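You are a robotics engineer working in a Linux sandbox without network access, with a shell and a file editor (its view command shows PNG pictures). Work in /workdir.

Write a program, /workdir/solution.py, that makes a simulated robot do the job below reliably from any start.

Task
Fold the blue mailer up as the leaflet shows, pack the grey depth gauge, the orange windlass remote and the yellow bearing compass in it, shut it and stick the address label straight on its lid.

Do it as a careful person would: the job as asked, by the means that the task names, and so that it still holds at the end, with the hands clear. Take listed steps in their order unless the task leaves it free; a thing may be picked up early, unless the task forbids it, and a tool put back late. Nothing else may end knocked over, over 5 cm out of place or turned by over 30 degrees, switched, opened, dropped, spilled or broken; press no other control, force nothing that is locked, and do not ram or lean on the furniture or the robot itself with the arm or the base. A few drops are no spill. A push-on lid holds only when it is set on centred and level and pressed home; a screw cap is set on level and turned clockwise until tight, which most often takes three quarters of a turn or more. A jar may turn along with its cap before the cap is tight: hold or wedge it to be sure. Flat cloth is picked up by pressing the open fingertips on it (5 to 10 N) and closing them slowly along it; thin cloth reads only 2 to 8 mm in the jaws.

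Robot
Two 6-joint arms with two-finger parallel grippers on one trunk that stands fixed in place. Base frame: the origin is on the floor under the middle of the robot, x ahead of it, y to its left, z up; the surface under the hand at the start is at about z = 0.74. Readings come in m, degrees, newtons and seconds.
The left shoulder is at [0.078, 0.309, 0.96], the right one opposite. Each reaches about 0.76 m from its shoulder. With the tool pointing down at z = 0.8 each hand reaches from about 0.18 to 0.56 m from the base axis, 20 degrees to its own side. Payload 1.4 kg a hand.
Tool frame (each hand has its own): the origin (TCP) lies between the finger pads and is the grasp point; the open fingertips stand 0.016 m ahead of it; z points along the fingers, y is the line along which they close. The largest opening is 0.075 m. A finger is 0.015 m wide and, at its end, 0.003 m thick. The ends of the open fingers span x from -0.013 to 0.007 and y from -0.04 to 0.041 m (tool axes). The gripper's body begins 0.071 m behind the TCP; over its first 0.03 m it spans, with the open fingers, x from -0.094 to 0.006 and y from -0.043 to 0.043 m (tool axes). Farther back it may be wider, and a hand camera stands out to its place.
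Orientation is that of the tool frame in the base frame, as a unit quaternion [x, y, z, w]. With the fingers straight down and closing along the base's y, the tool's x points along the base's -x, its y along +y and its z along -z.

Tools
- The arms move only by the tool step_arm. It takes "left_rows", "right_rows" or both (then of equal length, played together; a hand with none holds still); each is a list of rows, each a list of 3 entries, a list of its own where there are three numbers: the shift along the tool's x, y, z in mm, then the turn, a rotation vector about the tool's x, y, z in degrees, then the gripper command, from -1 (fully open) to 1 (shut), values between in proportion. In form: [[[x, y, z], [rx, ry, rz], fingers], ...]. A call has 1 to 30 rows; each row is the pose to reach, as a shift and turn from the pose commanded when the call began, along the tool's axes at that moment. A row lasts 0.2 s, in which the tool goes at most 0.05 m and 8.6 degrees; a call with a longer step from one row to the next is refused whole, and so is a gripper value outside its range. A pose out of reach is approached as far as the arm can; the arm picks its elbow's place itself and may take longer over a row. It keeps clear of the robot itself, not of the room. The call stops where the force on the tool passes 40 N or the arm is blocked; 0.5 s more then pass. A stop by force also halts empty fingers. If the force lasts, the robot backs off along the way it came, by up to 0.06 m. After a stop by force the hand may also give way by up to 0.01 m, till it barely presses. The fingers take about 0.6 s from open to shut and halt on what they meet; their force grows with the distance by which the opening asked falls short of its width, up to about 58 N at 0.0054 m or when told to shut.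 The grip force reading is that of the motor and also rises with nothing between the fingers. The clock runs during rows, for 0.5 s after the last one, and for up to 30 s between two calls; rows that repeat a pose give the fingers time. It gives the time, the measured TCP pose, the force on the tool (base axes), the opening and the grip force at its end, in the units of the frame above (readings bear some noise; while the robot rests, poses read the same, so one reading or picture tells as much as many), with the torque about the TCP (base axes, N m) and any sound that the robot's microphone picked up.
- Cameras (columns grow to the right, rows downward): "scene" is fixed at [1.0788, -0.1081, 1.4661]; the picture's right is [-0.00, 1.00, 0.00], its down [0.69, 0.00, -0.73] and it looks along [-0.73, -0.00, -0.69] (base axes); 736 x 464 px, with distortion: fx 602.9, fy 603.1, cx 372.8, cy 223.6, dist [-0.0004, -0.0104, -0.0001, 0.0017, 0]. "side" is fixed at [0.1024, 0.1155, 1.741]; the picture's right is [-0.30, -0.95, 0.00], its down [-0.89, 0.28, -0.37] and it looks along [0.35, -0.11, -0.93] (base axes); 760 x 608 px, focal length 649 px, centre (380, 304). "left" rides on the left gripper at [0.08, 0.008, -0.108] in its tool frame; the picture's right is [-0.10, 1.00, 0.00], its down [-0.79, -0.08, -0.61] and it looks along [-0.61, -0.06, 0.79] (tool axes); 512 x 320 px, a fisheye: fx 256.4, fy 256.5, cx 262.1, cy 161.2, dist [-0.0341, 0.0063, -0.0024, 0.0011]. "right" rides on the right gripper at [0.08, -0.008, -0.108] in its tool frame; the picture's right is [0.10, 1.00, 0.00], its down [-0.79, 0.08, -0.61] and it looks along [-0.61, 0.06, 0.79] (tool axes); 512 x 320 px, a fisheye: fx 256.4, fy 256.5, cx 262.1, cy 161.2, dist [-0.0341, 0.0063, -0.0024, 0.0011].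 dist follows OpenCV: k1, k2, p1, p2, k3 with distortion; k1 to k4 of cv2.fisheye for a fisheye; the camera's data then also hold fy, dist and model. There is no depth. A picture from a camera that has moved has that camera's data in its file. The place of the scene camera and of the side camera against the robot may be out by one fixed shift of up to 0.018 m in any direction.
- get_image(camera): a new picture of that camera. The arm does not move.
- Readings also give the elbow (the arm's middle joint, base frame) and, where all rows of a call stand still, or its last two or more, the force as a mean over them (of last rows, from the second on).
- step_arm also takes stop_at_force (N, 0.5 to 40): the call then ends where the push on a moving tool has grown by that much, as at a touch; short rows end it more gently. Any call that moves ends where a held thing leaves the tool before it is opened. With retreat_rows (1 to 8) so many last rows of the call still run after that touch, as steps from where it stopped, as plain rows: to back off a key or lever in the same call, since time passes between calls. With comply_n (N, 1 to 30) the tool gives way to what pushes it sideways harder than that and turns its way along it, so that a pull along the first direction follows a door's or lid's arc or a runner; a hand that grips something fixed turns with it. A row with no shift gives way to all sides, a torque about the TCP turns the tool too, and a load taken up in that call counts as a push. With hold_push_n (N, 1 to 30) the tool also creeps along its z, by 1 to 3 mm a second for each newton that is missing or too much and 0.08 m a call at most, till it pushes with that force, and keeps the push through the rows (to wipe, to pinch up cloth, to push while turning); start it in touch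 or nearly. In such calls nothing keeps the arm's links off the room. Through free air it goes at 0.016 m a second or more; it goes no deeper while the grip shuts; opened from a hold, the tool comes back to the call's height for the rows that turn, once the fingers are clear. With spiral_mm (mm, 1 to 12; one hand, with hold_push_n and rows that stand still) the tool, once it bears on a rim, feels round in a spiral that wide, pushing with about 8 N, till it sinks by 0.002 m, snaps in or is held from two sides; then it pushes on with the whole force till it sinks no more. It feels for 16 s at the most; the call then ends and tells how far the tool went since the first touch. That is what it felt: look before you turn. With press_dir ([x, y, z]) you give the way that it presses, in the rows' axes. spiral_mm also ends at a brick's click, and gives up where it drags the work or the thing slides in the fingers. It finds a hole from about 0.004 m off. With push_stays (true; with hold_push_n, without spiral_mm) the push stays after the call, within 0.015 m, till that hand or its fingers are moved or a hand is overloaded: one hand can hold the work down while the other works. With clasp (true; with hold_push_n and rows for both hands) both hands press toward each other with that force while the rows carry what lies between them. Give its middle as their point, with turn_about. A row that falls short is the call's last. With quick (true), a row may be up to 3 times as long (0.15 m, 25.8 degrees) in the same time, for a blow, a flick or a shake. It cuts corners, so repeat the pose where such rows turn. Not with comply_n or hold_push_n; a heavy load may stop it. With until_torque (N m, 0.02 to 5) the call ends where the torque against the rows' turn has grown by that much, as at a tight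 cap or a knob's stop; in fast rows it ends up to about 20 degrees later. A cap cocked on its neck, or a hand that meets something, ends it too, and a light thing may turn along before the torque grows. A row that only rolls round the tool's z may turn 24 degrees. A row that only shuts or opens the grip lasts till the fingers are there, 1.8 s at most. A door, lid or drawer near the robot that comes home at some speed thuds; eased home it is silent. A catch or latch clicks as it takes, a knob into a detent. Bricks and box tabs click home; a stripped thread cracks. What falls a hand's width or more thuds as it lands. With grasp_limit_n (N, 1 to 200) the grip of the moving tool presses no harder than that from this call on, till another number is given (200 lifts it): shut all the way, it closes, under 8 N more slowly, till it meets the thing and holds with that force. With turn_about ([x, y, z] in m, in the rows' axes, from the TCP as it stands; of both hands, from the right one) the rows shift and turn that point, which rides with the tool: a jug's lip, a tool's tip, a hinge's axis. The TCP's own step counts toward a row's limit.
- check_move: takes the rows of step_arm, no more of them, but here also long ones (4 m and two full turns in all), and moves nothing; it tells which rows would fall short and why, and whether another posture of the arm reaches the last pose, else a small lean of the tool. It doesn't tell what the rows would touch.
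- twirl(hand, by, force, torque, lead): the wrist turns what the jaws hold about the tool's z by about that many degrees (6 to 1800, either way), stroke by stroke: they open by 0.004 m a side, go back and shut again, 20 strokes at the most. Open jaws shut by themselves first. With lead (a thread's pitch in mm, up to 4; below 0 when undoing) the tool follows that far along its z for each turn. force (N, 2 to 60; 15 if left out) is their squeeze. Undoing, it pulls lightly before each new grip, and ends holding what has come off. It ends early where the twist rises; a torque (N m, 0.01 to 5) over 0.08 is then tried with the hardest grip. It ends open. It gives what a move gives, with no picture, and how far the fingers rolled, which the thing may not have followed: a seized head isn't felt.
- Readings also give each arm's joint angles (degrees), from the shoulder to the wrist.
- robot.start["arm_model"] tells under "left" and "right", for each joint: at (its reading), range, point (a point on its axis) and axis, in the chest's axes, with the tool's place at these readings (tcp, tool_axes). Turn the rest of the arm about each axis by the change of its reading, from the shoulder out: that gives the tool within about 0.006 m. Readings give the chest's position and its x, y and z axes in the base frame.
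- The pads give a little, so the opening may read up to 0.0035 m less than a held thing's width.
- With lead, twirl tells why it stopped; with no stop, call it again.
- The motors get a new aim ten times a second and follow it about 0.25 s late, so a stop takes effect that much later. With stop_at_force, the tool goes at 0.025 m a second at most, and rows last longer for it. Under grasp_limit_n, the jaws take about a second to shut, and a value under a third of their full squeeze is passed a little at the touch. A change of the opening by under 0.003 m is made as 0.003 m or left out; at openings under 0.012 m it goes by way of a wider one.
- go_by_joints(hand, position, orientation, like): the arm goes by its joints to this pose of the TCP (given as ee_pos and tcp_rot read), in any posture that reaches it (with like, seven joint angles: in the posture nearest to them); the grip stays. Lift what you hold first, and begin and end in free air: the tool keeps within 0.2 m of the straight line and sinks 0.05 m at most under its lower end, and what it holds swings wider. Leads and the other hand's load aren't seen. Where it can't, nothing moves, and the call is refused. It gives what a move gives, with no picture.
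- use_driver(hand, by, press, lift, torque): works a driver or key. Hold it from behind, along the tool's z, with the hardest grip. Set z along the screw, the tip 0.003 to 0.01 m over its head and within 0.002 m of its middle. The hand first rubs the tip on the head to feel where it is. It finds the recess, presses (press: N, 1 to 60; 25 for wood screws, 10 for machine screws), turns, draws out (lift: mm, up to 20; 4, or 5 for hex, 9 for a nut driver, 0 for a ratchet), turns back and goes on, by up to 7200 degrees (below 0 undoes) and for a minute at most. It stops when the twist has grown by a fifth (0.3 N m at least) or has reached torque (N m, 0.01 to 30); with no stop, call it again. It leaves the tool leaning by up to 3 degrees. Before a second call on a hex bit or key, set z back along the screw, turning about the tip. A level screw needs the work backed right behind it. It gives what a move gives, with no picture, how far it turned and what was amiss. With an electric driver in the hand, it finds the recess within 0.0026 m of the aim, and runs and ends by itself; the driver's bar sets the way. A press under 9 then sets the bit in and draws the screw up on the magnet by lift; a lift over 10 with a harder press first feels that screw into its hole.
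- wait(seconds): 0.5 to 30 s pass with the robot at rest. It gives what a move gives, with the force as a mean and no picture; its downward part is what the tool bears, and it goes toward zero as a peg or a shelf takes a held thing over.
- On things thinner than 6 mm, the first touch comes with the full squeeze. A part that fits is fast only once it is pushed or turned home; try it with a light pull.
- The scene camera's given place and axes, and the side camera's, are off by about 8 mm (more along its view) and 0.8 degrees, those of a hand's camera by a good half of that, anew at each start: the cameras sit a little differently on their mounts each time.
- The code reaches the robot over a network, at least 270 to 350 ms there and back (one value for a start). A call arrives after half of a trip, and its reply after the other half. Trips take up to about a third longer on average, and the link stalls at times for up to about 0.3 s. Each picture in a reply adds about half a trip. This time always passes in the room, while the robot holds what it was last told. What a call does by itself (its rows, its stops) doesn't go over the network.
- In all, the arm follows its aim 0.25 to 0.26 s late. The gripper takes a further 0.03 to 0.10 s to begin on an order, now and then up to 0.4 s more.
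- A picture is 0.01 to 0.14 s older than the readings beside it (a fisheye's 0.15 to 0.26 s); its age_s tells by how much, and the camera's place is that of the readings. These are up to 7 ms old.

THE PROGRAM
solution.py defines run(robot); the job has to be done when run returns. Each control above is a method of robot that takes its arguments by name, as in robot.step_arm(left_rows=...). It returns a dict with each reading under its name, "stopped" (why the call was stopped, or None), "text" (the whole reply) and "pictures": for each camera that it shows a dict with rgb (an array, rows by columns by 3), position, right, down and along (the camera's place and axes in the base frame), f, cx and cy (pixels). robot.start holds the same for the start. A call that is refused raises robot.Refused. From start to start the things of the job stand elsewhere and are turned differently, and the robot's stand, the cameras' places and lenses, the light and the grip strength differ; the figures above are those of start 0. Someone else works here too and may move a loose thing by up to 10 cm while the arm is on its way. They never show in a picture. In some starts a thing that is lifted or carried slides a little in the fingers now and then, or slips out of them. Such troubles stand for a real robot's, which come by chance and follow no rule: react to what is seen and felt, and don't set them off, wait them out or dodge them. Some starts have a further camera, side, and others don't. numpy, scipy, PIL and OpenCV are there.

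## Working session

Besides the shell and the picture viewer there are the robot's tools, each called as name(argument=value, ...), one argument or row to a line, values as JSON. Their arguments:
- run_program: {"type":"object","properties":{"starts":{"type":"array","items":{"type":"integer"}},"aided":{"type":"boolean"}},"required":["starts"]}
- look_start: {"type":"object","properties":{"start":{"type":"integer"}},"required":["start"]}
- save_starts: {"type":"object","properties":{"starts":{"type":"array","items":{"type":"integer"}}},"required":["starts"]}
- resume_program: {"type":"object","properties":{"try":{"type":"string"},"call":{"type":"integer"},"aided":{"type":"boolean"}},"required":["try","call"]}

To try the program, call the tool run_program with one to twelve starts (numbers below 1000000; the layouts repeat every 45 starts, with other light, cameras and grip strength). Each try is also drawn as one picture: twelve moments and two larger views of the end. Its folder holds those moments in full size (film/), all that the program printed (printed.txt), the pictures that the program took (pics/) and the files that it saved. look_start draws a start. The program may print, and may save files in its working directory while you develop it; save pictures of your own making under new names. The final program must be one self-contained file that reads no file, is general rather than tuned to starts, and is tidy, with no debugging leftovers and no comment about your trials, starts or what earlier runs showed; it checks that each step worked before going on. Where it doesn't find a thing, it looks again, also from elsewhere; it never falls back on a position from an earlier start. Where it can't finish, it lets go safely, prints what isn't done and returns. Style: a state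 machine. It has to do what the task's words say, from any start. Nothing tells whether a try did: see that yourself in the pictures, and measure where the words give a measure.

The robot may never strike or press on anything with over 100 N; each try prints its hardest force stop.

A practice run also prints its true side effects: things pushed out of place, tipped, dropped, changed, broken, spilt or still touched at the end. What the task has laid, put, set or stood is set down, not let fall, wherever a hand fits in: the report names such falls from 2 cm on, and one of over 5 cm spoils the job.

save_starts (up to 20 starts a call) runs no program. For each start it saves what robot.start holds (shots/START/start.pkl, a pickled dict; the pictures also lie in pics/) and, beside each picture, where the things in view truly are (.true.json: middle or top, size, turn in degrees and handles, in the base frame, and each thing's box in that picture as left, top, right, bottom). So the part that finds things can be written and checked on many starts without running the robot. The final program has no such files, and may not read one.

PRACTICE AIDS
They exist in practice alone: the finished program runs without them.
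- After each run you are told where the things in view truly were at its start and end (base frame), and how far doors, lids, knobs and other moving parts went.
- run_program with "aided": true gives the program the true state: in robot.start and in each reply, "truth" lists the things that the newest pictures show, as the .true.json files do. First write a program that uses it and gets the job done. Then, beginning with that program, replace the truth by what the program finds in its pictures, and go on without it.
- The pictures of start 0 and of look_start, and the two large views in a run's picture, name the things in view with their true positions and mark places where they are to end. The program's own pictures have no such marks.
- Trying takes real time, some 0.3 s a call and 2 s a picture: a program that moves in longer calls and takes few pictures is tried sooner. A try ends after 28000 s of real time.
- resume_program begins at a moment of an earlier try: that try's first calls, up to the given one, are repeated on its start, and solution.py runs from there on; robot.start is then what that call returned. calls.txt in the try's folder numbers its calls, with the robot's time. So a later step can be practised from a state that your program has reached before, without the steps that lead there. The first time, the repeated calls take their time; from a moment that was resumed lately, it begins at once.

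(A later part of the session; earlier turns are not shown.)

```bash
cd /workdir/dev; ls -la; wc -l p*.py x_*.py
```

```text
total 296
drwxr-xr-x 3 agent agent  4096 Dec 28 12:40 .
drwxr-xr-x 9 agent agent  4096 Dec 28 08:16 ..
-rw-r--r-- 1 agent agent   288 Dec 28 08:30 e11.py
-rw-r--r-- 1 agent agent  1994 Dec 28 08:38 e12.py
-rw-r--r-- 1 agent agent   755 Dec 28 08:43 e13.py
-rw-r--r-- 1 agent agent   299 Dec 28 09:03 e14.py
-rw-r--r-- 1 agent agent  2266 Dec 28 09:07 e15.py
-rw-r--r-- 1 agent agent  1019 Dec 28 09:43 e16.py
-rw-r--r-- 1 agent agent   628 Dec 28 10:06 e17.py
-rw-r--r-- 1 agent agent   921 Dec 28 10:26 e18.py
-rw-r--r-- 1 agent agent  1653 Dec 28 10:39 e19.py
-rw-r--r-- 1 agent agent  1661 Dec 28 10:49 e20.py
-rw-r--r-- 1 agent agent  1372 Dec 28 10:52 e21.py
-rw-r--r-- 1 agent agent  1460 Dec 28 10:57 e22.py
-rw-r--r-- 1 agent agent   528 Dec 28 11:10 e23.py
-rw-r--r-- 1 agent agent   834 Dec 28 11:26 e24.py
-rw-r--r-- 1 agent agent  1031 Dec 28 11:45 e25.py
-rw-r--r-- 1 agent agent   575 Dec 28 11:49 e26.py
-rw-r--r-- 1 agent agent   860 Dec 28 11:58 e27.py
-rw-r--r-- 1 agent agent  1069 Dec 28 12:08 e28.py
-rw-r--r-- 1 agent agent   713 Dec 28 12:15 e29.py
-rw-r--r-- 1 agent agent  1908 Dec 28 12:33 e30.py
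-rw-r--r-- 1 agent agent   688 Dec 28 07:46 last.py
-rw-r--r-- 1 agent agent  1072 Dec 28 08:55 lay.py
-rw-r--r-- 1 agent agent  1232 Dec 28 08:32 lib.py
-rwxr-xr-x 1 agent agent   116 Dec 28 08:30 mk.sh
-rw-r--r-- 1 agent agent   865 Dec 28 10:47 mont.py
drwxr-xr-x 2 agent agent  4096 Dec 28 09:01 old
-rw-r--r-- 1 agent agent  6397 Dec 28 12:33 p10_base.py
-rw-r--r-- 1 agent agent  2693 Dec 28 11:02 p15_body.py
-rw-r--r-- 1 agent agent  3052 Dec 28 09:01 p20_model.py
-rw-r--r-- 1 agent agent  5097 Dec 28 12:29 p25_view.py
-rw-r--r-- 1 agent agent  9395 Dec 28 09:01 p30_fit.py
-rw-r--r-- 1 agent agent  9247 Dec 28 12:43 p40_arm.py
-rw-r--r-- 1 agent agent  6080 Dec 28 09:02 p42_room.py
-rw-r--r-- 1 agent agent  5384 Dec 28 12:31 p44_things.py
-rw-r--r-- 1 agent agent  5648 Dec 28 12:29 p45_eyes.py
-rw-r--r-- 1 agent agent  9551 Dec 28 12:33 p50_work.py
-rw-r--r-- 1 agent agent 15163 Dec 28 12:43 p55_flap.py
-rw-r--r-- 1 agent agent  2571 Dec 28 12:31 p57_pack.py
-rwxr-xr-x 1 agent agent    63 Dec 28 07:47 pr.sh
-rw-r--r-- 1 agent agent  1105 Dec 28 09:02 t1.py
-rw-r--r-- 1 agent agent  1447 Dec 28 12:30 t10.py
-rw-r--r-- 1 agent agent  1988 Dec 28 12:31 t11.py
-rw-r--r-- 1 agent agent   806 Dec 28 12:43 t12.py
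-rw-r--r-- 1 agent agent   850 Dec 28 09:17 t2.py
-rw-r--r-- 1 agent agent   672 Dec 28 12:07 t3.py
-rw-r--r-- 1 agent agent   628 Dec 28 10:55 t4.py
-rw-r--r-- 1 agent agent   697 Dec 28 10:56 t5.py
-rw-r--r-- 1 agent agent   568 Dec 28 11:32 t6.py
-rw-r--r-- 1 agent agent   430 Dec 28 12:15 t7.py
-rw-r--r-- 1 agent agent  2152 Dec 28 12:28 t8.py
-rw-r--r-- 1 agent agent   924 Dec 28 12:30 t9.py
-rw-r--r-- 1 agent agent  1222 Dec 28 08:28 t_cal.py
-rw-r--r-- 1 agent agent  1403 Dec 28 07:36 util.py
-rw-r--r-- 1 agent agent  4085 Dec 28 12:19 x_dev.py
-rw-r--r-- 1 agent agent 11314 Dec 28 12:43 x_do.py
-rw-r--r-- 1 agent agent   720 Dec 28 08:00 zoom.py
  180 p10_base.py
   57 p15_body.py
   68 p20_model.py
   99 p25_view.py
  169 p30_fit.py
  192 p40_arm.py
  119 p42_room.py
   94 p44_things.py
  103 p45_eyes.py
  180 p50_work.py
  261 p55_flap.py
   48 p57_pack.py
   67 x_dev.py
  171 x_do.py
 1808 total
```

```bash
cd /workdir/dev; cat p10_base.py p15_body.py p20_model.py
```

```text
import math
import re

import cv2
import numpy as np
from scipy.optimize import least_squares
from scipy.spatial.transform import Rotation


# ---------------------------------------------------------------- rigid motions
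# Most of these also take stacks of vectors, angles or frames.

X, Y, Z = np.eye(3)


def vector(*parts):
    return np.stack(np.broadcast_arrays(*parts), -1).astype(float)


def scaled(v, factor):
    return v * np.asarray(factor, float)[..., None]


def size(v):
    return np.sqrt((np.asarray(v, float) ** 2).sum(-1))


def unit(v):
    return scaled(v, 1 / np.maximum(size(v), 1e-12))


def cross(a, b):
    a, b = np.asarray(a, float), np.asarray(b, float)
    return a[..., [1, 2, 0]] * b[..., [2, 0, 1]] - a[..., [2, 0, 1]] * b[..., [1, 2, 0]]


def turn(axis, degrees):
    """Rotation matrix about an axis."""
    skew = cross(np.eye(3), unit(axis)[..., None, :])
    angle = np.radians(degrees)[..., None, None]
    return np.eye(3) + np.sin(angle) * skew + (1 - np.cos(angle)) * (skew @ skew)


def frame(rotation=np.eye(3), position=(0, 0, 0)):
    m = np.zeros(np.broadcast_shapes(np.shape(rotation)[:-2], np.shape(position)[:-1]) + (4, 4))
    m[..., :3, :3], m[..., :3, 3], m[..., 3, 3] = rotation, position, 1
    return m


def shift(x, y, z):
    return frame(position=vector(x, y, z))


def turned(m, v):
    """The vector v, turned as the frame or rotation m is."""
    return (m[..., :3, :3] @ np.asarray(v, float)[..., None])[..., 0]


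def carry(m, points):
    """The points, moved by the frame m."""
    return turned(m, points) + m[..., :3, 3]


def inverse(m):
    back = np.swapaxes(m[..., :3, :3], -1, -2)
    return frame(back, -turned(back, m[..., :3, 3]))


def hinge(point, axis, degrees):
    """A turn about the line through a point."""
    r = turn(axis, degrees)
    return frame(r, point - turned(r, point))


def rotvec(rotation):
    return Rotation.from_matrix(rotation).as_rotvec()


def small_motion(six):
    """Frame from a shift and a rotation vector."""
    return frame(turn(six[3:6], np.degrees(size(six[3:6]))), six[:3])


def apart(a, b):
    """Distance (m) and angle (degrees) between two frames."""
    cosine = ((a[..., :3, :3] * b[..., :3, :3]).sum((-1, -2)) - 1) / 2
    return size(a[..., :3, 3] - b[..., :3, 3]), np.degrees(np.arccos(np.clip(cosine, -1, 1)))


def twist(point, axis):
    """Unit turn about a line as (shift of the origin, rotation vector)."""
    return np.concatenate(np.broadcast_arrays(cross(point, axis), axis), -1)


def free_twists(point, metres, degrees):
    """Six twists, one a column: shifts along and turns about the base's axes."""
    shifts = np.eye(3, 6) * np.broadcast_to(metres, 3)[:, None]
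    return np.vstack([shifts, scaled(twist(point, np.eye(3)), np.radians(degrees))]).T


def twisted(m, six):
    """The frame m after a small twist."""
    return frame(small_motion(six)[:3, :3] @ m[:3, :3], m[:3, 3] + six[:3] + cross(six[3:], m[:3, 3]))


# ---------------------------------------------------------------- the arms

SIDE = {'left': 1, 'right': -1}
OTHER = {'left': 'right', 'right': 'left'}
UPPER_ARM, FOREARM, WRIST = 0.264, (0.245, 0.06), 0.074
TOOL = frame([[0, 0, 1], [0, 1, 0], [-1, 0, 0]], (0.1663, 0, -0.044))
LINKS = np.array([(0, 0, 0), (0.02, 0, 0), (0, 0, UPPER_ARM), (FOREARM[0], 0, FOREARM[1]), (WRIST, 0, 0), (0, 0, 0)])
JOINT_AXES = np.array([Z, Y, Y, Y, Z, X])
JOINT_LOW = np.array([-148, -88, -88, -88, -88, -118.0])
JOINT_HIGH = np.array([148, 118, 85, 88, 88, 118.0])
OPEN, TIP, CAMERA = 0.075, 0.0158, (0.08, 0, -0.108)


class Linkage:
    """The joints and links of one arm; stand is how far its shoulder is off its nominal place."""

    def __init__(self, hand, stand=np.eye(4)):
        self.shoulder = shift(0.06, 0.3 * SIDE[hand], 0.96) @ stand

    def frames(self, q):
        """Frames after each joint, and last that of the tool."""
        joints, frames = frame(turn(JOINT_AXES, q), LINKS), [self.shoulder]
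        for k in range(6):
            frames.append(frames[-1] @ joints[..., k, :, :])
        return np.stack(frames[1:] + [frames[-1] @ TOOL], -3)

    def tool(self, q):
        return self.frames(q)[..., 6, :, :]

    def solve(self, tool):
        """Joint angles for a tool pose, and how many degrees the arm keeps from being stretched out."""
        wrist = inverse(self.shoulder) @ tool @ inverse(TOOL)
        dx, dy, dz = np.moveaxis(wrist[..., :3, 3], -1, 0)
        yaw = np.arctan2(dy, dx)
        r = turn(Z, -np.degrees(yaw)) @ wrist[..., :3, :3]
        sway = np.arcsin(np.clip(r[..., 1, 0], -1, 1))
        pitch = (np.arctan2(-r[..., 2, 0], r[..., 0, 0]) + math.pi / 2) % (2 * math.pi) - math.pi / 2
        roll = np.arctan2(-r[..., 1, 2], r[..., 1, 1])
        out, up = np.hypot(dx, dy) - 0.02 - WRIST * np.cos(pitch), dz + WRIST * np.sin(pitch)
        forearm, span = math.hypot(*FOREARM), np.hypot(out, up)
        reach = UPPER_ARM + forearm
        d = np.clip(span, 0.05, reach - 1e-6)
        lift = np.arccos((UPPER_ARM ** 2 + d * d - forearm ** 2) / (2 * UPPER_ARM * d))
        bend = np.arccos((UPPER_ARM ** 2 + forearm ** 2 - d * d) / (2 * UPPER_ARM * forearm))
        shoulder = np.arctan2(out, up) - lift
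        elbow = math.pi / 2 - bend + math.atan2(FOREARM[1], FOREARM[0])
        return np.degrees(vector(yaw, shoulder, elbow, pitch - shoulder - elbow, sway, roll)), (reach - span) * 600


def joint_twists(frames):
    """[joint, twist] for the frames of a linkage."""
    return twist(frames[..., :6, :3, 3], turned(frames[..., :6, :, :], JOINT_AXES))


def joint_torques(frames, point, force):
    twists = joint_twists(frames)
    return (twists[..., :3] * force[..., None, :] + twists[..., 3:] * cross(point, force)[..., None, :]).sum(-1)


def joint_margin(q):
    return np.minimum(q - JOINT_LOW, JOINT_HIGH - q).min(-1)


def pose_of(hand, reading):
    return frame(Rotation.from_quat(reading[hand + '_tcp_rot']).as_matrix(), reading[hand + '_ee_pos'])


def leaning(yaw, about_x=0, about_y=0):
    """The tool's orientation: fingers down, turned about the vertical, then leant about its own x and y."""
    return turn(Z, yaw) @ np.diag([-1.0, 1, -1]) @ turn(X, about_x) @ turn(Y, about_y)


def tool_at(rotation, point, tool_point=(0, 0, TIP)):
    """The tool pose that puts a point of the tool at a place."""
    return frame(rotation, point - turned(rotation, tool_point))


# ---------------------------------------------------------------- the robot's shape, as balls (x, y, z, radius)

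def row_of_balls(a, b, radius, count):
    return [(*p, radius) for p in np.linspace(a, b, count)]


def finger_balls():
    """One finger in the tool frame, its inner face at y = 0."""
    balls = []
    for z, half in ((0.014, 0.002), (0.009, 0.0022), (0.002, 0.0026), (-0.007, 0.0032), (-0.018, 0.0045),
                    (-0.03, 0.007), (-0.044, 0.01), (-0.058, 0.012)):
        heel = -0.006 - (0.016 - z) if z > -0.04 else -0.075 if z > -0.05 else -0.094
        balls += row_of_balls((0.007 - half, half, z), (heel + 1.4 * half, half, z), half,
                              2 + int((0.007 - heel) / 0.022))
    return np.array(balls)


FINGER = finger_balls()
PALM = np.array(
    [(x, y, -0.083, 0.014) for x in (-0.082, -0.056, -0.032, -0.006) for y in (-0.031, 0, 0.031)]
    + row_of_balls((-0.044, 0, -0.105), (-0.044, 0, -0.175), 0.032, 4)
    + [(-0.083, 0, -0.102, 0.018), (0.088, 0, -0.117, 0.022)]
    + row_of_balls((0, 0, -0.125), (0.06, 0, -0.118), 0.01, 4))
SHUT_HAND = np.vstack([FINGER, FINGER * (1, -1, 1, 1), PALM])
JAW = np.r_[np.ones(len(FINGER)), -np.ones(len(FINGER)), np.zeros(len(PALM))]
ARM = ((1, np.array(row_of_balls((0, 0, 0), (0, 0, UPPER_ARM), 0.045, 6))),
       (2, np.array(row_of_balls((0.04, 0, 0.055), (0.21, 0, 0.06), 0.042, 5) + [(0.245, 0, 0.06, 0.048)])),
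       (3, np.array([(0.074, 0, 0.06, 0.04), (0.035, 0, 0.05, 0.036)])))
HAND = len(SHUT_HAND)
BASE = np.array([(0.0325, 0, 0.84), (0.1325, 0.43, 0.025)])


def moved_balls(m, balls):
    centres = balls[..., :3] @ np.swapaxes(m[..., :3, :3], -1, -2) + m[..., None, :3, 3]
    return np.concatenate([centres, np.broadcast_to(balls[..., 3:], centres.shape[:-1] + (1,))], -1)


def arm_balls(frames, opening):
    """The hand and the arm in the base frame; the fingers come first."""
    hand = SHUT_HAND + scaled(JAW, opening)[..., None] * (0, 0.5, 0, 0)
    return np.concatenate([moved_balls(frames[..., 6, :, :], hand)]
                          + [moved_balls(frames[..., k, :, :], balls) for k, balls in ARM], -2)


def ball_gap(a, b):
    """The least gap between two sets of balls."""
    a, b = a.astype(np.float32), np.swapaxes(b, -1, -2).astype(np.float32)
    squares = (a[..., :3] ** 2).sum(-1, keepdims=True) - 2 * a[..., :3] @ b[..., :3, :]
    squares += (b[..., :3, :] ** 2).sum(-2, keepdims=True)
    return ((np.sqrt(abs(squares)) - b[..., 3:, :]).min(-1) - a[..., 3]).min(-1)


def box_gaps(balls, middle, half):
    outside = abs(balls[..., :3] - middle) - half
    return size(np.maximum(outside, 0)) + np.minimum(outside.max(-1), 0) - balls[..., 3]


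# ---------------------------------------------------------------- the mailer
# Its own frame lies on the table under the middle of the floor panel: u (x) points to the
# back wall, v (y) to the left. Outlines are in mm, for the flat blank.

TABLE = 0.74
CARD = 0.003


def mirrored(half):
    return list(half) + [(u, -v) for u, v in reversed(half)]


def mailer_panels():
    """name: (parent, point on the crease, crease axis, outline)"""
    tuck = [(248.4, 87.5), (286, 87.5), (294.4, 85.8), (301.6, 81), (306.3, 74), (308, 65.5)]
    panels = {
        'floor': (None, (0, 0), Z, mirrored([(-61.5, 103.3), (61.5, 103.3)])),
        'front': ('floor', (-61.5, 0), Y, mirrored([(-128.3, 100), (-61.5, 100)])),
        'back': ('floor', (61.5, 0), -Y, mirrored([(61.5, 100), (128.5, 100)])),
        'lid': ('back', (128.5, 0), -Y, mirrored([(128.5, 92), (248.4, 92)])),
        'tuck': ('lid', (248.4, 0), -Y, mirrored(tuck)),
    }
    ear = [(65, 100), (65, 155), (67.5, 157.5), (111, 157.5), (124, 133), (126.3, 100)]
    wing = [(130, 92), (133.5, 105), (144, 121), (161, 136.5), (182, 150.5), (221, 150.5), (241, 92)]
    for name, s in SIDE.items():
        for part, parent, crease, outline in (
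                ('front ear', 'front', 100, [(-u, v) for u, v in ear]),
                ('back ear', 'back', 100, ear),
                ('outer', 'floor', 103.3, [(-63, 103.3), (-63, 170.3), (63, 170.3), (63, 103.3)]),
                ('top', name + ' outer', 170.3, [(-59, 170.3), (-59, 177.1), (59, 177.1), (59, 170.3)]),
                ('inner', name + ' top', 177.1, [(-58.5, 177.1), (-56.5, 242.5), (56.5, 242.5), (58.5, 177.1)]),
                ('wing', 'lid', 92, wing)):
            panels[name + ' ' + part] = (parent, (0, s * crease), s * X, [(u, s * v) for u, v in outline])
    result = {}
    for name, (parent, point, axis, outline) in panels.items():
        outline = np.array(outline, float) / 1000
        if cv2.contourArea(outline.astype(np.float32), oriented=True) < 0:
            outline = outline[::-1]
        result[name] = (parent, np.array([point[0] / 1000, point[1] / 1000, CARD / 2]), axis, outline)
    return result


PANELS = mailer_panels()
NAMES = list(PANELS)
CREASE_POINTS, CREASE_AXES = (np.array([panel[k] for panel in PANELS.values()]) for k in (1, 2))


class Mailer:
    """Where the mailer lies and how far each crease is folded, in degrees."""

    def __init__(self, place, folds=()):
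        self.place = place
        self.folds = {name: 0.0 for name in NAMES[1:]} | dict(folds)

    def folded(self, folds):
        return Mailer(self.place, self.folds | folds)

    def frames(self):
        """For each panel the frame that takes it from the flat blank to where it is."""
        frames = [self.place]
        for name, own in zip(NAMES[1:], hinge(CREASE_POINTS[1:], CREASE_AXES[1:], list(self.folds.values()))):
            frames.append(frames[NAMES.index(PANELS[name][0])] @ own)
        return np.array(frames)

    def panel(self, name):
        return self.frames()[NAMES.index(name)]
```

```bash
cd /workdir/dev; cat p25_view.py p30_fit.py p40_arm.py
```

```text
# ---------------------------------------------------------------- pictures

COLOURS = {'wood': (0.27, -0.3), 'green': (-0.31, -0.13), 'blue': (-0.4, 0.35), 'teal': (-0.7, 0.12),
           'orange': (0.66, -0.76), 'yellow': (0.17, -1.1), 'grey': (-0.03, -0.02)}
SHADES = list(COLOURS) + ['dark', 'white', 'unseen']


class View:
    """A picture, its lens and the place of its camera."""

    def __init__(self, picture):
        self.rgb = np.asarray(picture['rgb'])
        self.size = np.array(self.rgb.shape[1::-1])
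        self.focal = np.array([picture['f'], picture.get('fy') or picture['f']], float)
        self.centre = np.array([picture['cx'], picture['cy']], float)
        self.fisheye = picture.get('model') == 'fisheye'
        self.dist = np.zeros(5) if picture.get('dist') is None else np.array(picture['dist'], float)
        u, _, vt = np.linalg.svd(np.array([picture['right'], picture['down'], picture['along']], float).T)
        self.pose = frame(u @ vt, picture['position'])
        self.slack = np.zeros((6, 0))
        self.robot = np.zeros((0, 4))
        self.mask = np.zeros(self.rgb.shape[:2], np.uint8)
        self.smooth = cv2.GaussianBlur(self.rgb.astype(np.float32), (0, 0), 0.7)
        red, green, blue = np.moveaxis(self.smooth, 2, 0)
        self.blueness = (blue - red) / (blue + red + 20)
        self.light = np.log(red + green + blue + 30)
        self.shades = None

    @property
    def eye(self):
        return self.pose[:3, 3]

    def lens(self, local):
        """Pixels of points that are given in the camera's own frame."""
        x, y, z = np.moveaxis(local, -1, 0)
        k = self.dist
        if self.fisheye:
            r = np.hypot(x, y) + 1e-12
            t = np.minimum(np.arctan2(r, z), 1.6)
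            s = t * (1 + t ** 2 * (k[0] + t ** 2 * (k[1] + t ** 2 * (k[2] + t ** 2 * k[3])))) / r
            x, y = x * s, y * s
        else:
            x, y = x / np.maximum(z, 0.01), y / np.maximum(z, 0.01)
            r2 = np.minimum(x * x + y * y, 1.0)
            s = 1 + r2 * (k[0] + r2 * (k[1] + r2 * k[4]))
            x, y = (x * s + 2 * k[2] * x * y + k[3] * (r2 + 2 * x * x),
                    y * s + 2 * k[3] * x * y + k[2] * (r2 + 2 * y * y))
        return np.stack([x, y], -1) * self.focal + self.centre

    def project(self, points):
        return self.lens((np.asarray(points, float) - self.eye) @ self.pose[:3, :3])

    def shows(self, pixels, margin=3):
        inside = ((pixels > margin) & (pixels < self.size - 1 - margin)).all(-1)
        x, y = np.moveaxis(np.clip(pixels, 0, self.size - 1).round().astype(int), -1, 0)
        return inside & (self.mask[y, x] == 0)

    def sample(self, image, pixels):
        pixels = pixels.astype(np.float32)
        return cv2.remap(image, pixels[..., 0], pixels[..., 1], cv2.INTER_LINEAR, borderMode=cv2.BORDER_REPLICATE)

    def hidden(self, points):
        """Whether the robot's arms or base stand between the camera and these points."""
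        rays = points - self.eye
        length = np.linalg.norm(rays, axis=1)
        rays = rays / length[:, None]
        balls = self.robot[:, :3] - self.eye
        along = rays @ balls.T
        miss = (balls ** 2).sum(1) - along ** 2
        blocked = ((miss < self.robot[:, 3] ** 2) & (along > 0) & (along < length[:, None])).any(1)
        ends = (np.array([BASE[0] - BASE[1], BASE[0] + BASE[1]]) - self.eye)[:, None] / (rays + 1e-12)
        enter, leave = ends.min(0).max(1), ends.max(0).min(1)
        return blocked | ((enter < leave) & (enter > 0) & (enter < length))

    def classify(self):
        """For each pixel the index of its shade; COLOURS holds the logarithms of red and of blue over green."""
        tint = np.log((self.smooth[..., ::2] + 8) / (self.smooth[..., 1:2] + 8))
        shades = np.argmin([size(tint - colour) for colour in COLOURS.values()], 0)
        grey, level = shades == SHADES.index('grey'), self.smooth.mean(2)
        shades[grey & (level < 125)], shades[grey & (level > 180)] = SHADES.index('dark'), SHADES.index('white')
        unseen, local = self.mask.copy(), (self.robot[:, :3] - self.eye) @ self.pose[:3, :3]
        for centre, radius in zip(local, self.robot[:, 3]):
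            if centre[2] > radius:
                cv2.circle(unseen, self.lens(centre).round().astype(int), int(self.focal[0] * radius / size(centre)), 1, -1)
        return np.where(unseen, SHADES.index('unseen'), shades)

    def evidence(self, own, other):
        """For each pixel: 1 where it has one of the own shades, -1 where it has one of the other ones, else 0."""
        if self.shades is None:
            self.shades = self.classify()
        return np.array([(shade in own) - (shade in other) for shade in SHADES], np.float32)[self.shades]

    def from_above(self, image, height, xs, ys):
        """The image as it lies on a level plane; 0 where the view does not show the plane."""
        grid = vector(xs[:, None], ys, height)
        pixels = self.project(grid)
        return self.sample(image, pixels) * (self.shows(pixels) & ((grid - self.eye) @ self.pose[:3, 2] > 0.02))


# ---------------------------------------------------------------- the mailer in pictures

def outline_samples(step=0.004):
    """Points on the panels' outlines: panel, place, outward normal, and whether the edge is a cut one."""
    polygons = [p[3].astype(np.float32) for p in PANELS.values()]
    rows = []
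    for index, polygon in enumerate(polygons):
        for a, b in zip(polygon, np.roll(polygon, -1, 0)):
            length = float(np.linalg.norm(b - a))
            normal = np.array([b[1] - a[1], a[0] - b[0]]) / length
            count = max(1, int(length / step))
            for t in (np.arange(count) + 0.5) / count:
                u, v = a + t * (b - a)
                notch, tab = abs(v) < 0.012 and u < -0.12, abs(v) > 0.24 and 0.02 < abs(u) < 0.045
                beside = tuple(float(c) for c in (u, v) + normal * 0.0005)
                cut = all(cv2.pointPolygonTest(p, beside, False) < 0 for p in polygons)
                far = tuple(float(c) for c in (u, v) + normal * 0.005)
                slit = cut and any(cv2.pointPolygonTest(p, far, False) >= 0 for p in polygons)
                if not notch and not tab:
                    rows.append((index, u, v, *normal, cut, slit))
    rows = np.array(rows)
    return rows[:, 0].astype(int), rows[:, 1:3], rows[:, 3:5], rows[:, 5] > 0, rows[:, 6] > 0


def carried_by():
    """[i, j]: whether panel i moves when the crease of panel j is folded."""
    table = np.zeros((len(NAMES), len(NAMES)), bool)
    for i, name in enumerate(NAMES):
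        while name is not None:
            table[i, NAMES.index(name)] = True
            name = PANELS[name][0]
    return table


def outline_bounds():
    """For each panel the half planes (nx, ny, offset) that bound it."""
    bounds = np.zeros((len(NAMES), max(len(p[3]) for p in PANELS.values()), 3))
    for index, (_, _, _, outline) in enumerate(PANELS.values()):
        hull = cv2.convexHull(outline.astype(np.float32))[:, 0].astype(float)
        for k, (a, b) in enumerate(zip(hull, np.roll(hull, -1, 0))):
            normal = unit((b[1] - a[1], a[0] - b[0]))
            bounds[index, k] = *normal, normal @ a
    return bounds


SAMPLE_PANEL, SAMPLE_PLACE, SAMPLE_NORMAL, SAMPLE_CUT, SAMPLE_SLIT = outline_samples()
CARRIED, BOUNDS = carried_by(), outline_bounds()


def first_hits(frames, eye, points):
    """Where the rays through these points first meet a panel: the share of the way (inf for none), the panel."""
    rotation, origin = frames[:, :3, :3], frames[:, :3, 3]
    start = np.einsum('pi,pij->pj', eye - origin, rotation)
    rays = (points - eye) @ rotation
    with np.errstate(divide='ignore', invalid='ignore'):
        share = (CARD / 2 - start[:, None, 2]) / rays[..., 2]
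        place = start[:, None, :2] + share[..., None] * rays[..., :2]
        inside = (place @ BOUNDS[..., :2].transpose(0, 2, 1) <= BOUNDS[:, None, :, 2] + 1e-9).all(2)
    share = np.where(inside & (share > 0), share, np.inf)
    return share.min(0), share.argmin(0)


def visible_edges(view, frames):
    """Edge samples that the view should show: index, place, outward direction, and whether card lies behind."""
    m = frames[SAMPLE_PANEL]
    middle = np.einsum('nij,nj->ni', m[:, :3, :2], SAMPLE_PLACE) + m[:, :3, 2] * CARD / 2 + m[:, :3, 3]
    normal = np.einsum('nij,nj->ni', m[:, :3, :2], SAMPLE_NORMAL)
    face = m[:, :3, 2]
    distance = np.linalg.norm(middle - view.eye, axis=1)
    out = np.cross(np.cross(face, normal), middle - view.eye)
    out *= (np.sign((out * normal).sum(1) + 1e-12) / np.linalg.norm(out, axis=1))[:, None]
    corner = middle + face * (np.sign((face * out).sum(1)) * CARD / 2)[:, None]
    pixel = (distance / view.focal[0])[:, None]
    beyond, other = first_hits(frames, view.eye, corner + out * 3.5 * pixel)
    before = first_hits(frames, view.eye, middle - normal * 0.001)[0]
    clear = 1 - 0.004 / distance
    backed = np.isfinite(beyond)
    slit = SAMPLE_SLIT & ~backed & np.isfinite(first_hits(frames, view.eye, middle + normal * 0.005)[0])
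    askew = abs((frames[other, :3, 2] * face).sum(1)) < 0.85
    keep = (~slit & (before > clear) & (beyond > clear) & view.shows(view.project(corner), 5)
            & (~backed | (SAMPLE_CUT & askew & (beyond > 1 + 0.006 / distance))))
    index = np.flatnonzero(keep)
    index = index[~view.hidden(corner[index])]
    return index, corner[index], out[index], backed[index]


def find_edges(view, pixels, normals, reach, backed):
    """For each line across an edge: how far out the picture shows the edge (nan where it does not)."""
    spacing = np.maximum(reach / 16, 0.4)[:, None]
    steps = np.arange(-24, 25) * spacing
    lines = pixels[:, None] + steps[..., None] * normals[:, None]
    blue, light = view.sample(view.blueness, lines), view.sample(view.light, lines)
    steps, inner, outer = steps[:, 7:-7], blue[:, :-14], blue[:, 14:]
    fall = (blue[:, 5:-9] - blue[:, 9:-5]) * ((inner > 0.12) & (outer < 0.6 * inner - 0.08))
    shade = abs(light[:, 5:-9] - light[:, 9:-5]) * ((inner > 0.12) & (outer > 0.12))
    strength = np.where(backed[:, None], shade, fall) * (abs(steps) <= reach[:, None] + spacing)
    strength *= view.shows(lines[:, 7:-7])
    best = np.clip((strength * (1 - 0.4 * (steps / reach[:, None]) ** 2)).argmax(1), 1, steps.shape[1] - 2)
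    rows = np.arange(len(best))
    a, b, c = strength[rows, best - 1], strength[rows, best], strength[rows, best + 1]
    offset = steps[rows, best] + spacing[:, 0] * np.clip(0.5 * (a - c) / (a - 2 * b + c - 1e-9), -1, 1)
    return np.where((b > 0.06) & (b >= a) & (b >= c), offset, np.nan)


class Fit:
    """Moves the mailer, its folds and the cameras, each within its doubt, till the edges match the pictures."""

    def __init__(self, mailer, views, place_doubt, fold_doubt, rounds=9):
        self.start, self.views, self.place_doubt = mailer, views, place_doubt
        self.fold_doubt = np.array([fold_doubt.get(name, 0.0) for name in NAMES[1:]])
        self.start_poses = [view.pose for view in views]
        self.bounds = np.cumsum([0, place_doubt.shape[1], len(self.fold_doubt)] + [v.slack.shape[1] for v in views])
        self.x = np.zeros(self.bounds[-1])
        self.mailer = mailer
        for k in range(rounds):
            self.improve(3 * 0.6 ** k if k < rounds - 2 else 0)

    def part(self, k):
        return slice(self.bounds[k], self.bounds[k + 1])

    def measure(self, k, frames, width):
        """Rows of the linear problem for one view."""
        view = self.views[k]
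        index, points, out, backed = visible_edges(view, frames)
        if not len(index):
            return np.zeros((0, len(self.x))), *np.zeros((4, 0))
        pixels = view.project(points)
        slope = np.stack([view.project(points + a * 1e-5) - pixels for a in (X, Y, Z)], 2) * 1e5
        along = np.einsum('nij,nj->ni', slope, np.cross(out, points - view.eye))
        normals = along[:, ::-1] * (1, -1) / np.linalg.norm(along, axis=1)[:, None]
        normals *= np.sign(np.einsum('ni,nij,nj->n', normals, slope, out))[:, None]
        pull = np.einsum('ni,nij->nj', normals, slope)
        lever = np.c_[pull, np.cross(points, pull)]
        creases = twist(carry(frames, CREASE_POINTS), turned(frames, CREASE_AXES))
        rows = np.zeros((len(index), len(self.x)))
        rows[:, self.part(0)] = lever @ self.place_doubt
        rows[:, self.part(1)] = (lever @ creases.T * CARRIED[SAMPLE_PANEL[index]])[:, 1:] * np.radians(self.fold_doubt)
        rows[:, self.part(2 + k)] = -lever @ view.slack
        reach = np.clip(width * np.linalg.norm(rows, axis=1), 2.5, 45)
        noise = np.hypot(0.4, 0.0005 * np.linalg.norm(pull, axis=1)) * np.where(backed, 1.7, 1)
        return rows, find_edges(view, pixels, normals, reach, backed), np.maximum(noise, reach / 5), index, backed

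    def improve(self, width):
        frames = self.mailer.frames()
        parts = [self.measure(k, frames, width) for k in range(len(self.views))]
        rows, offsets, noise, index, backed = (np.concatenate(column) for column in zip(*parts))
        found = np.isfinite(offsets)
        rows, offsets, noise = rows[found], offsets[found], noise[found]
        step = np.zeros(len(self.x))
        for scale in (3, 2, 1.5, 1.2, 1):
            weight = 0.25 / noise ** 2 / (1 + ((offsets - rows @ step) / (scale * noise)) ** 2)
            self.information = (rows.T * weight) @ rows
            step = np.linalg.solve(self.information + np.eye(len(step)), (rows.T * weight) @ offsets - self.x)
        self.x += step
        self.spread = np.sqrt(np.diag(np.linalg.inv(self.information + np.eye(len(step)))))
        matched = np.zeros(len(found), bool)
        matched[found] = abs(offsets - rows @ step) < 2 * noise
        self.panel, self.matched, self.backed = SAMPLE_PANEL[index.astype(int)], matched, backed > 0
        folds = np.array(list(self.start.folds.values())) + self.x[self.part(1)] * self.fold_doubt
        self.mailer = Mailer(twisted(self.start.place, self.place_doubt @ self.x[self.part(0)]), zip(NAMES[1:], folds))
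        for k, view in enumerate(self.views):
            view.pose = twisted(self.start_poses[k], view.slack @ self.x[self.part(2 + k)])

    @property
    def quality(self):
        """The share of the expected outline that the pictures show where it should be."""
        return self.matched[~self.backed].sum() / max(30, (~self.backed).sum())


# ---------------------------------------------------------------- moving the arms

STIFFNESS = np.radians([80, 80, 80, 10, 10, 10.0])
FRICTION = np.array([0.16, 0.38, 0.25, 0.24, 0.26, 0.22])
SLACK = np.array([0.15, 0.15, 0.2, 0.25, 0.2, 0.25])
SAG = np.array([0, 0.05, 0.08, 0.45, 0.28, 0])
LINK_MASSES = np.array([0, 1.2, 0.98, 0.47, 0.36, 0.6])
LINK_CENTRES = np.array([(0, 0, 0), (0, 0, 0.13), (0.12, 0, 0.05), (0.06, 0, 0.05), (0.03, 0, 0), (0.08, 0, 0)])


class Setback(Exception):
    """A step did not go as it should."""


def gravity_torque(frames):
    borne = np.triu(np.ones((6, 6))) * LINK_MASSES
    centres = borne @ carry(frames[..., :6, :, :], LINK_CENTRES)
    twists = joint_twists(frames)
    return -9.81 * (twists[..., 2] * borne.sum(1) + (twists[..., 3:] * cross(centres, Z)).sum(-1))


class Step:
    """A true pose of the tool with its opening, and the force that the point `at` is to exert there.

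    `card` is the mailer as it will then be, `touch` names the panels that the fingers may touch, and `told` is the
    opening asked for where it differs from the one expected.
    """

    def __init__(self, pose, opening, force=(0, 0, 0), at=None, card=None, touch=(), told=None, moment=(0, 0, 0)):
        self.pose, self.opening, self.force, self.moment = pose, opening, np.asarray(force, float), np.asarray(moment, float)
        self.at = carry(pose, (0, 0, TIP)) if at is None else at
        self.card, self.touch, self.told = card, touch, opening if told is None else told

    def boosted(self, factor):
        return Step(self.pose, self.opening, self.force * factor, self.at, self.card, self.touch, self.told, self.moment)

    def yielding(self, frames):
        """How far each joint's aim has to lie beyond its place for the force."""
        return (joint_torques(frames, self.at, self.force) + (joint_twists(frames)[..., 3:] * self.moment[..., None, :]).sum(-1)) / STIFFNESS


class Arm:
    """One arm: what it was last told, and how its readings relate to where it truly is."""

    def __init__(self, hand, reading):
        self.hand = hand
        self.nominal, self.true = Linkage(hand), Linkage(hand)
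        self.read(reading)
        self.aim, self.grip = self.reading.copy(), self.opening
        self.errors = np.array([np.zeros(6), SAG])
        self.mount = np.eye(4)
        self.seen, self.trim, self.heading, self.load = np.zeros((4, 6))
        self.goal, self.step = self.reading.copy(), None

    def read(self, reading):
        self.reading = self.nominal.solve(pose_of(self.hand, reading))[0]
        self.opening = reading[self.hand + '_opening']
        self.squeeze = reading[self.hand + '_grasp_force']
        self.force = np.array(reading[self.hand + '_ft_force'])

    def error(self, q):
        """How far the joints truly are from these readings: by a fixed amount, and by the weight on each."""
        return self.errors[0] + self.errors[1] * gravity_torque(self.nominal.frames(q)) + self.seen

    def joints_at(self, q):
        return q + self.error(q)

    def reading_at(self, joints):
        return joints - self.error(joints - self.errors[0])

    @property
    def joints(self):
        return self.joints_at(self.reading)

    @property
    def pose(self):
        return self.true.tool(self.joints)

    @property
    def meant(self):
        """The true pose that the arm was last sent to."""
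        return self.true.tool(self.joints_at(self.goal))

    def row(self, goal, load, opening):
        """The aim that brings the joints to goal against their friction and a load."""
        self.heading = np.where(abs(goal - self.goal) > 0.02, np.sign(goal - self.goal), self.heading)
        self.goal, self.load = goal, load
        return np.clip(goal + load + self.trim + FRICTION * self.heading, JOINT_LOW + 0.3, JOINT_HIGH - 0.3), opening

    def resync(self):
        self.aim, self.goal = self.reading.copy(), self.reading.copy()
        self.heading, self.load = np.zeros((2, 6))


class Motion:
    """Plays steps on the robot and keeps both arms' state."""

    def __init__(self, robot):
        self.robot, self.reply, self.clicks = robot, robot.start, 0
        self.arms = {hand: Arm(hand, robot.start) for hand in SIDE}

    def take(self, reply):
        self.reply = reply
        self.clicks += sum(line.count('click') for line in reply['text'].splitlines() if line.startswith('heard'))
        for arm in self.arms.values():
            arm.read(reply)

    def wait(self, seconds):
        self.take(self.robot.wait(seconds=seconds))

    def rows_for(self, paths, speed, rate):
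        """The rows for each hand, and for each row the number of the step that it leads to."""
        rows, numbers, shares = {hand: [] for hand in paths}, [], np.linspace(0, 1, 5)[:, None]
        for k in range(max(len(path) for path in paths.values())):
            legs, count = {}, 1
            for hand, path in paths.items():
                arm, step = self.arms[hand], path[min(k, len(path) - 1)]
                joints = arm.true.solve(step.pose)[0]
                goal, load = arm.reading_at(joints), step.yielding(arm.true.frames(joints))
                legs[hand] = (arm.goal, goal, arm.load, load, step.told)
                for extra, most, most_turn in ((0, speed, rate), (1, 0.035, 6.5)):
                    poses = arm.nominal.tool((arm.goal + extra * arm.load) * (1 - shares) + (goal + extra * load) * shares)
                    way, angle = 4 * np.max(apart(poses[:-1], poses[1:]), axis=1)
                    count = max(count, math.ceil(max(way / most, angle / most_turn) - 0.01))
            for hand, (a, b, load_a, load_b, opening) in legs.items():
                for t in np.arange(1, count + 1) / count:
                    rows[hand].append(self.arms[hand].row(a + t * (b - a), load_a + t * (load_b - load_a), opening))
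            numbers += [k] * count
        return rows, numbers

    def play(self, paths, speed=0.03, rate=6.5, slips=0, **options):
        """Goes through the steps of one or both hands.

        speed (m) and rate (degrees) are the most for one row; slips is how often a hold may be lost on the way.
        """
        rows, numbers = self.rows_for(paths, speed, rate)
        for k in range(0, len(numbers), 30):
            call = {}
            for hand, aims in rows.items():
                arm = self.arms[hand]
                back = inverse(arm.nominal.tool(arm.aim))
                moves = [(back @ arm.nominal.tool(q), opening) for q, opening in aims[k:k + 30]]
                call[hand + '_rows'] = [[(m[:3, 3] * 1000).tolist(), np.degrees(rotvec(m[:3, :3])).tolist(),
                                         float(np.clip(1 - 2 * opening / OPEN, -1, 1))] for m, opening in moves]
                arm.aim, arm.grip = aims[k:k + 30][-1]
            self.take(self.robot.step_arm(**call, **options))
            if self.reply['stopped'] or 'out of reach' in self.reply['text']:
                holds = {hand: [arm.step] for hand, arm in self.arms.items() if hand not in paths and arm.load.any()}
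                for hand in SIDE if self.reply['stopped'] else paths:
                    self.arms[hand].resync()
                slip = re.search(r'row (\d+).*left the tool', self.reply['stopped'] or '')
                if slip and slips:
                    rest = {hand: path[min(numbers[k + int(slip[1]) - 1], len(path) - 1):] for hand, path in paths.items()}
                    return self.play(rest | holds, speed, rate, slips - 1, **options)
                raise Setback(self.reply['stopped'] or 'the arm fell short of a pose')
        for hand, path in paths.items():
            self.arms[hand].step = path[-1]

    def move(self, hand, steps, **options):
        self.play({hand: steps if isinstance(steps, list) else [steps]}, **options)

    def bear(self, hand, steps, boost=1.0, **options):
        """Goes through steps that push on something, with as much more or less force as it takes to keep up."""
        arm = self.arms[hand]
        for step in steps:
            self.move(hand, step.boosted(boost), **options)
            if size(step.force) > 0.5:
                torques = joint_torques(arm.true.frames(arm.joints), step.at, step.force)
                lack = torques @ (arm.goal - arm.reading) / (torques @ (torques / STIFFNESS))
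                boost = float(np.clip(boost + 0.5 * lack, 0.3, 2.2))
        return boost

    def settle(self, hands, within=0.0012):
        """In free air: takes up what the joints still lack of their goal."""
        for attempt in range(3):
            paths = {}
            for hand in hands:
                arm = self.arms[hand]
                pose, (way, angle) = arm.meant, apart(arm.pose, arm.meant)
                lack = arm.goal - arm.reading
                if abs(lack).max() > 4:
                    arm.resync()
                    paths[hand] = [Step(pose, arm.grip)]
                elif way > within or angle > 0.6:
                    arm.trim = np.clip(arm.trim + 0.8 * lack, -2, 2)
                    arm.goal = np.where(abs(lack) > 0.08, arm.reading, arm.goal)
                    paths[hand] = [Step(pose, arm.grip)]
            if not paths:
                return
            self.play(paths)
```

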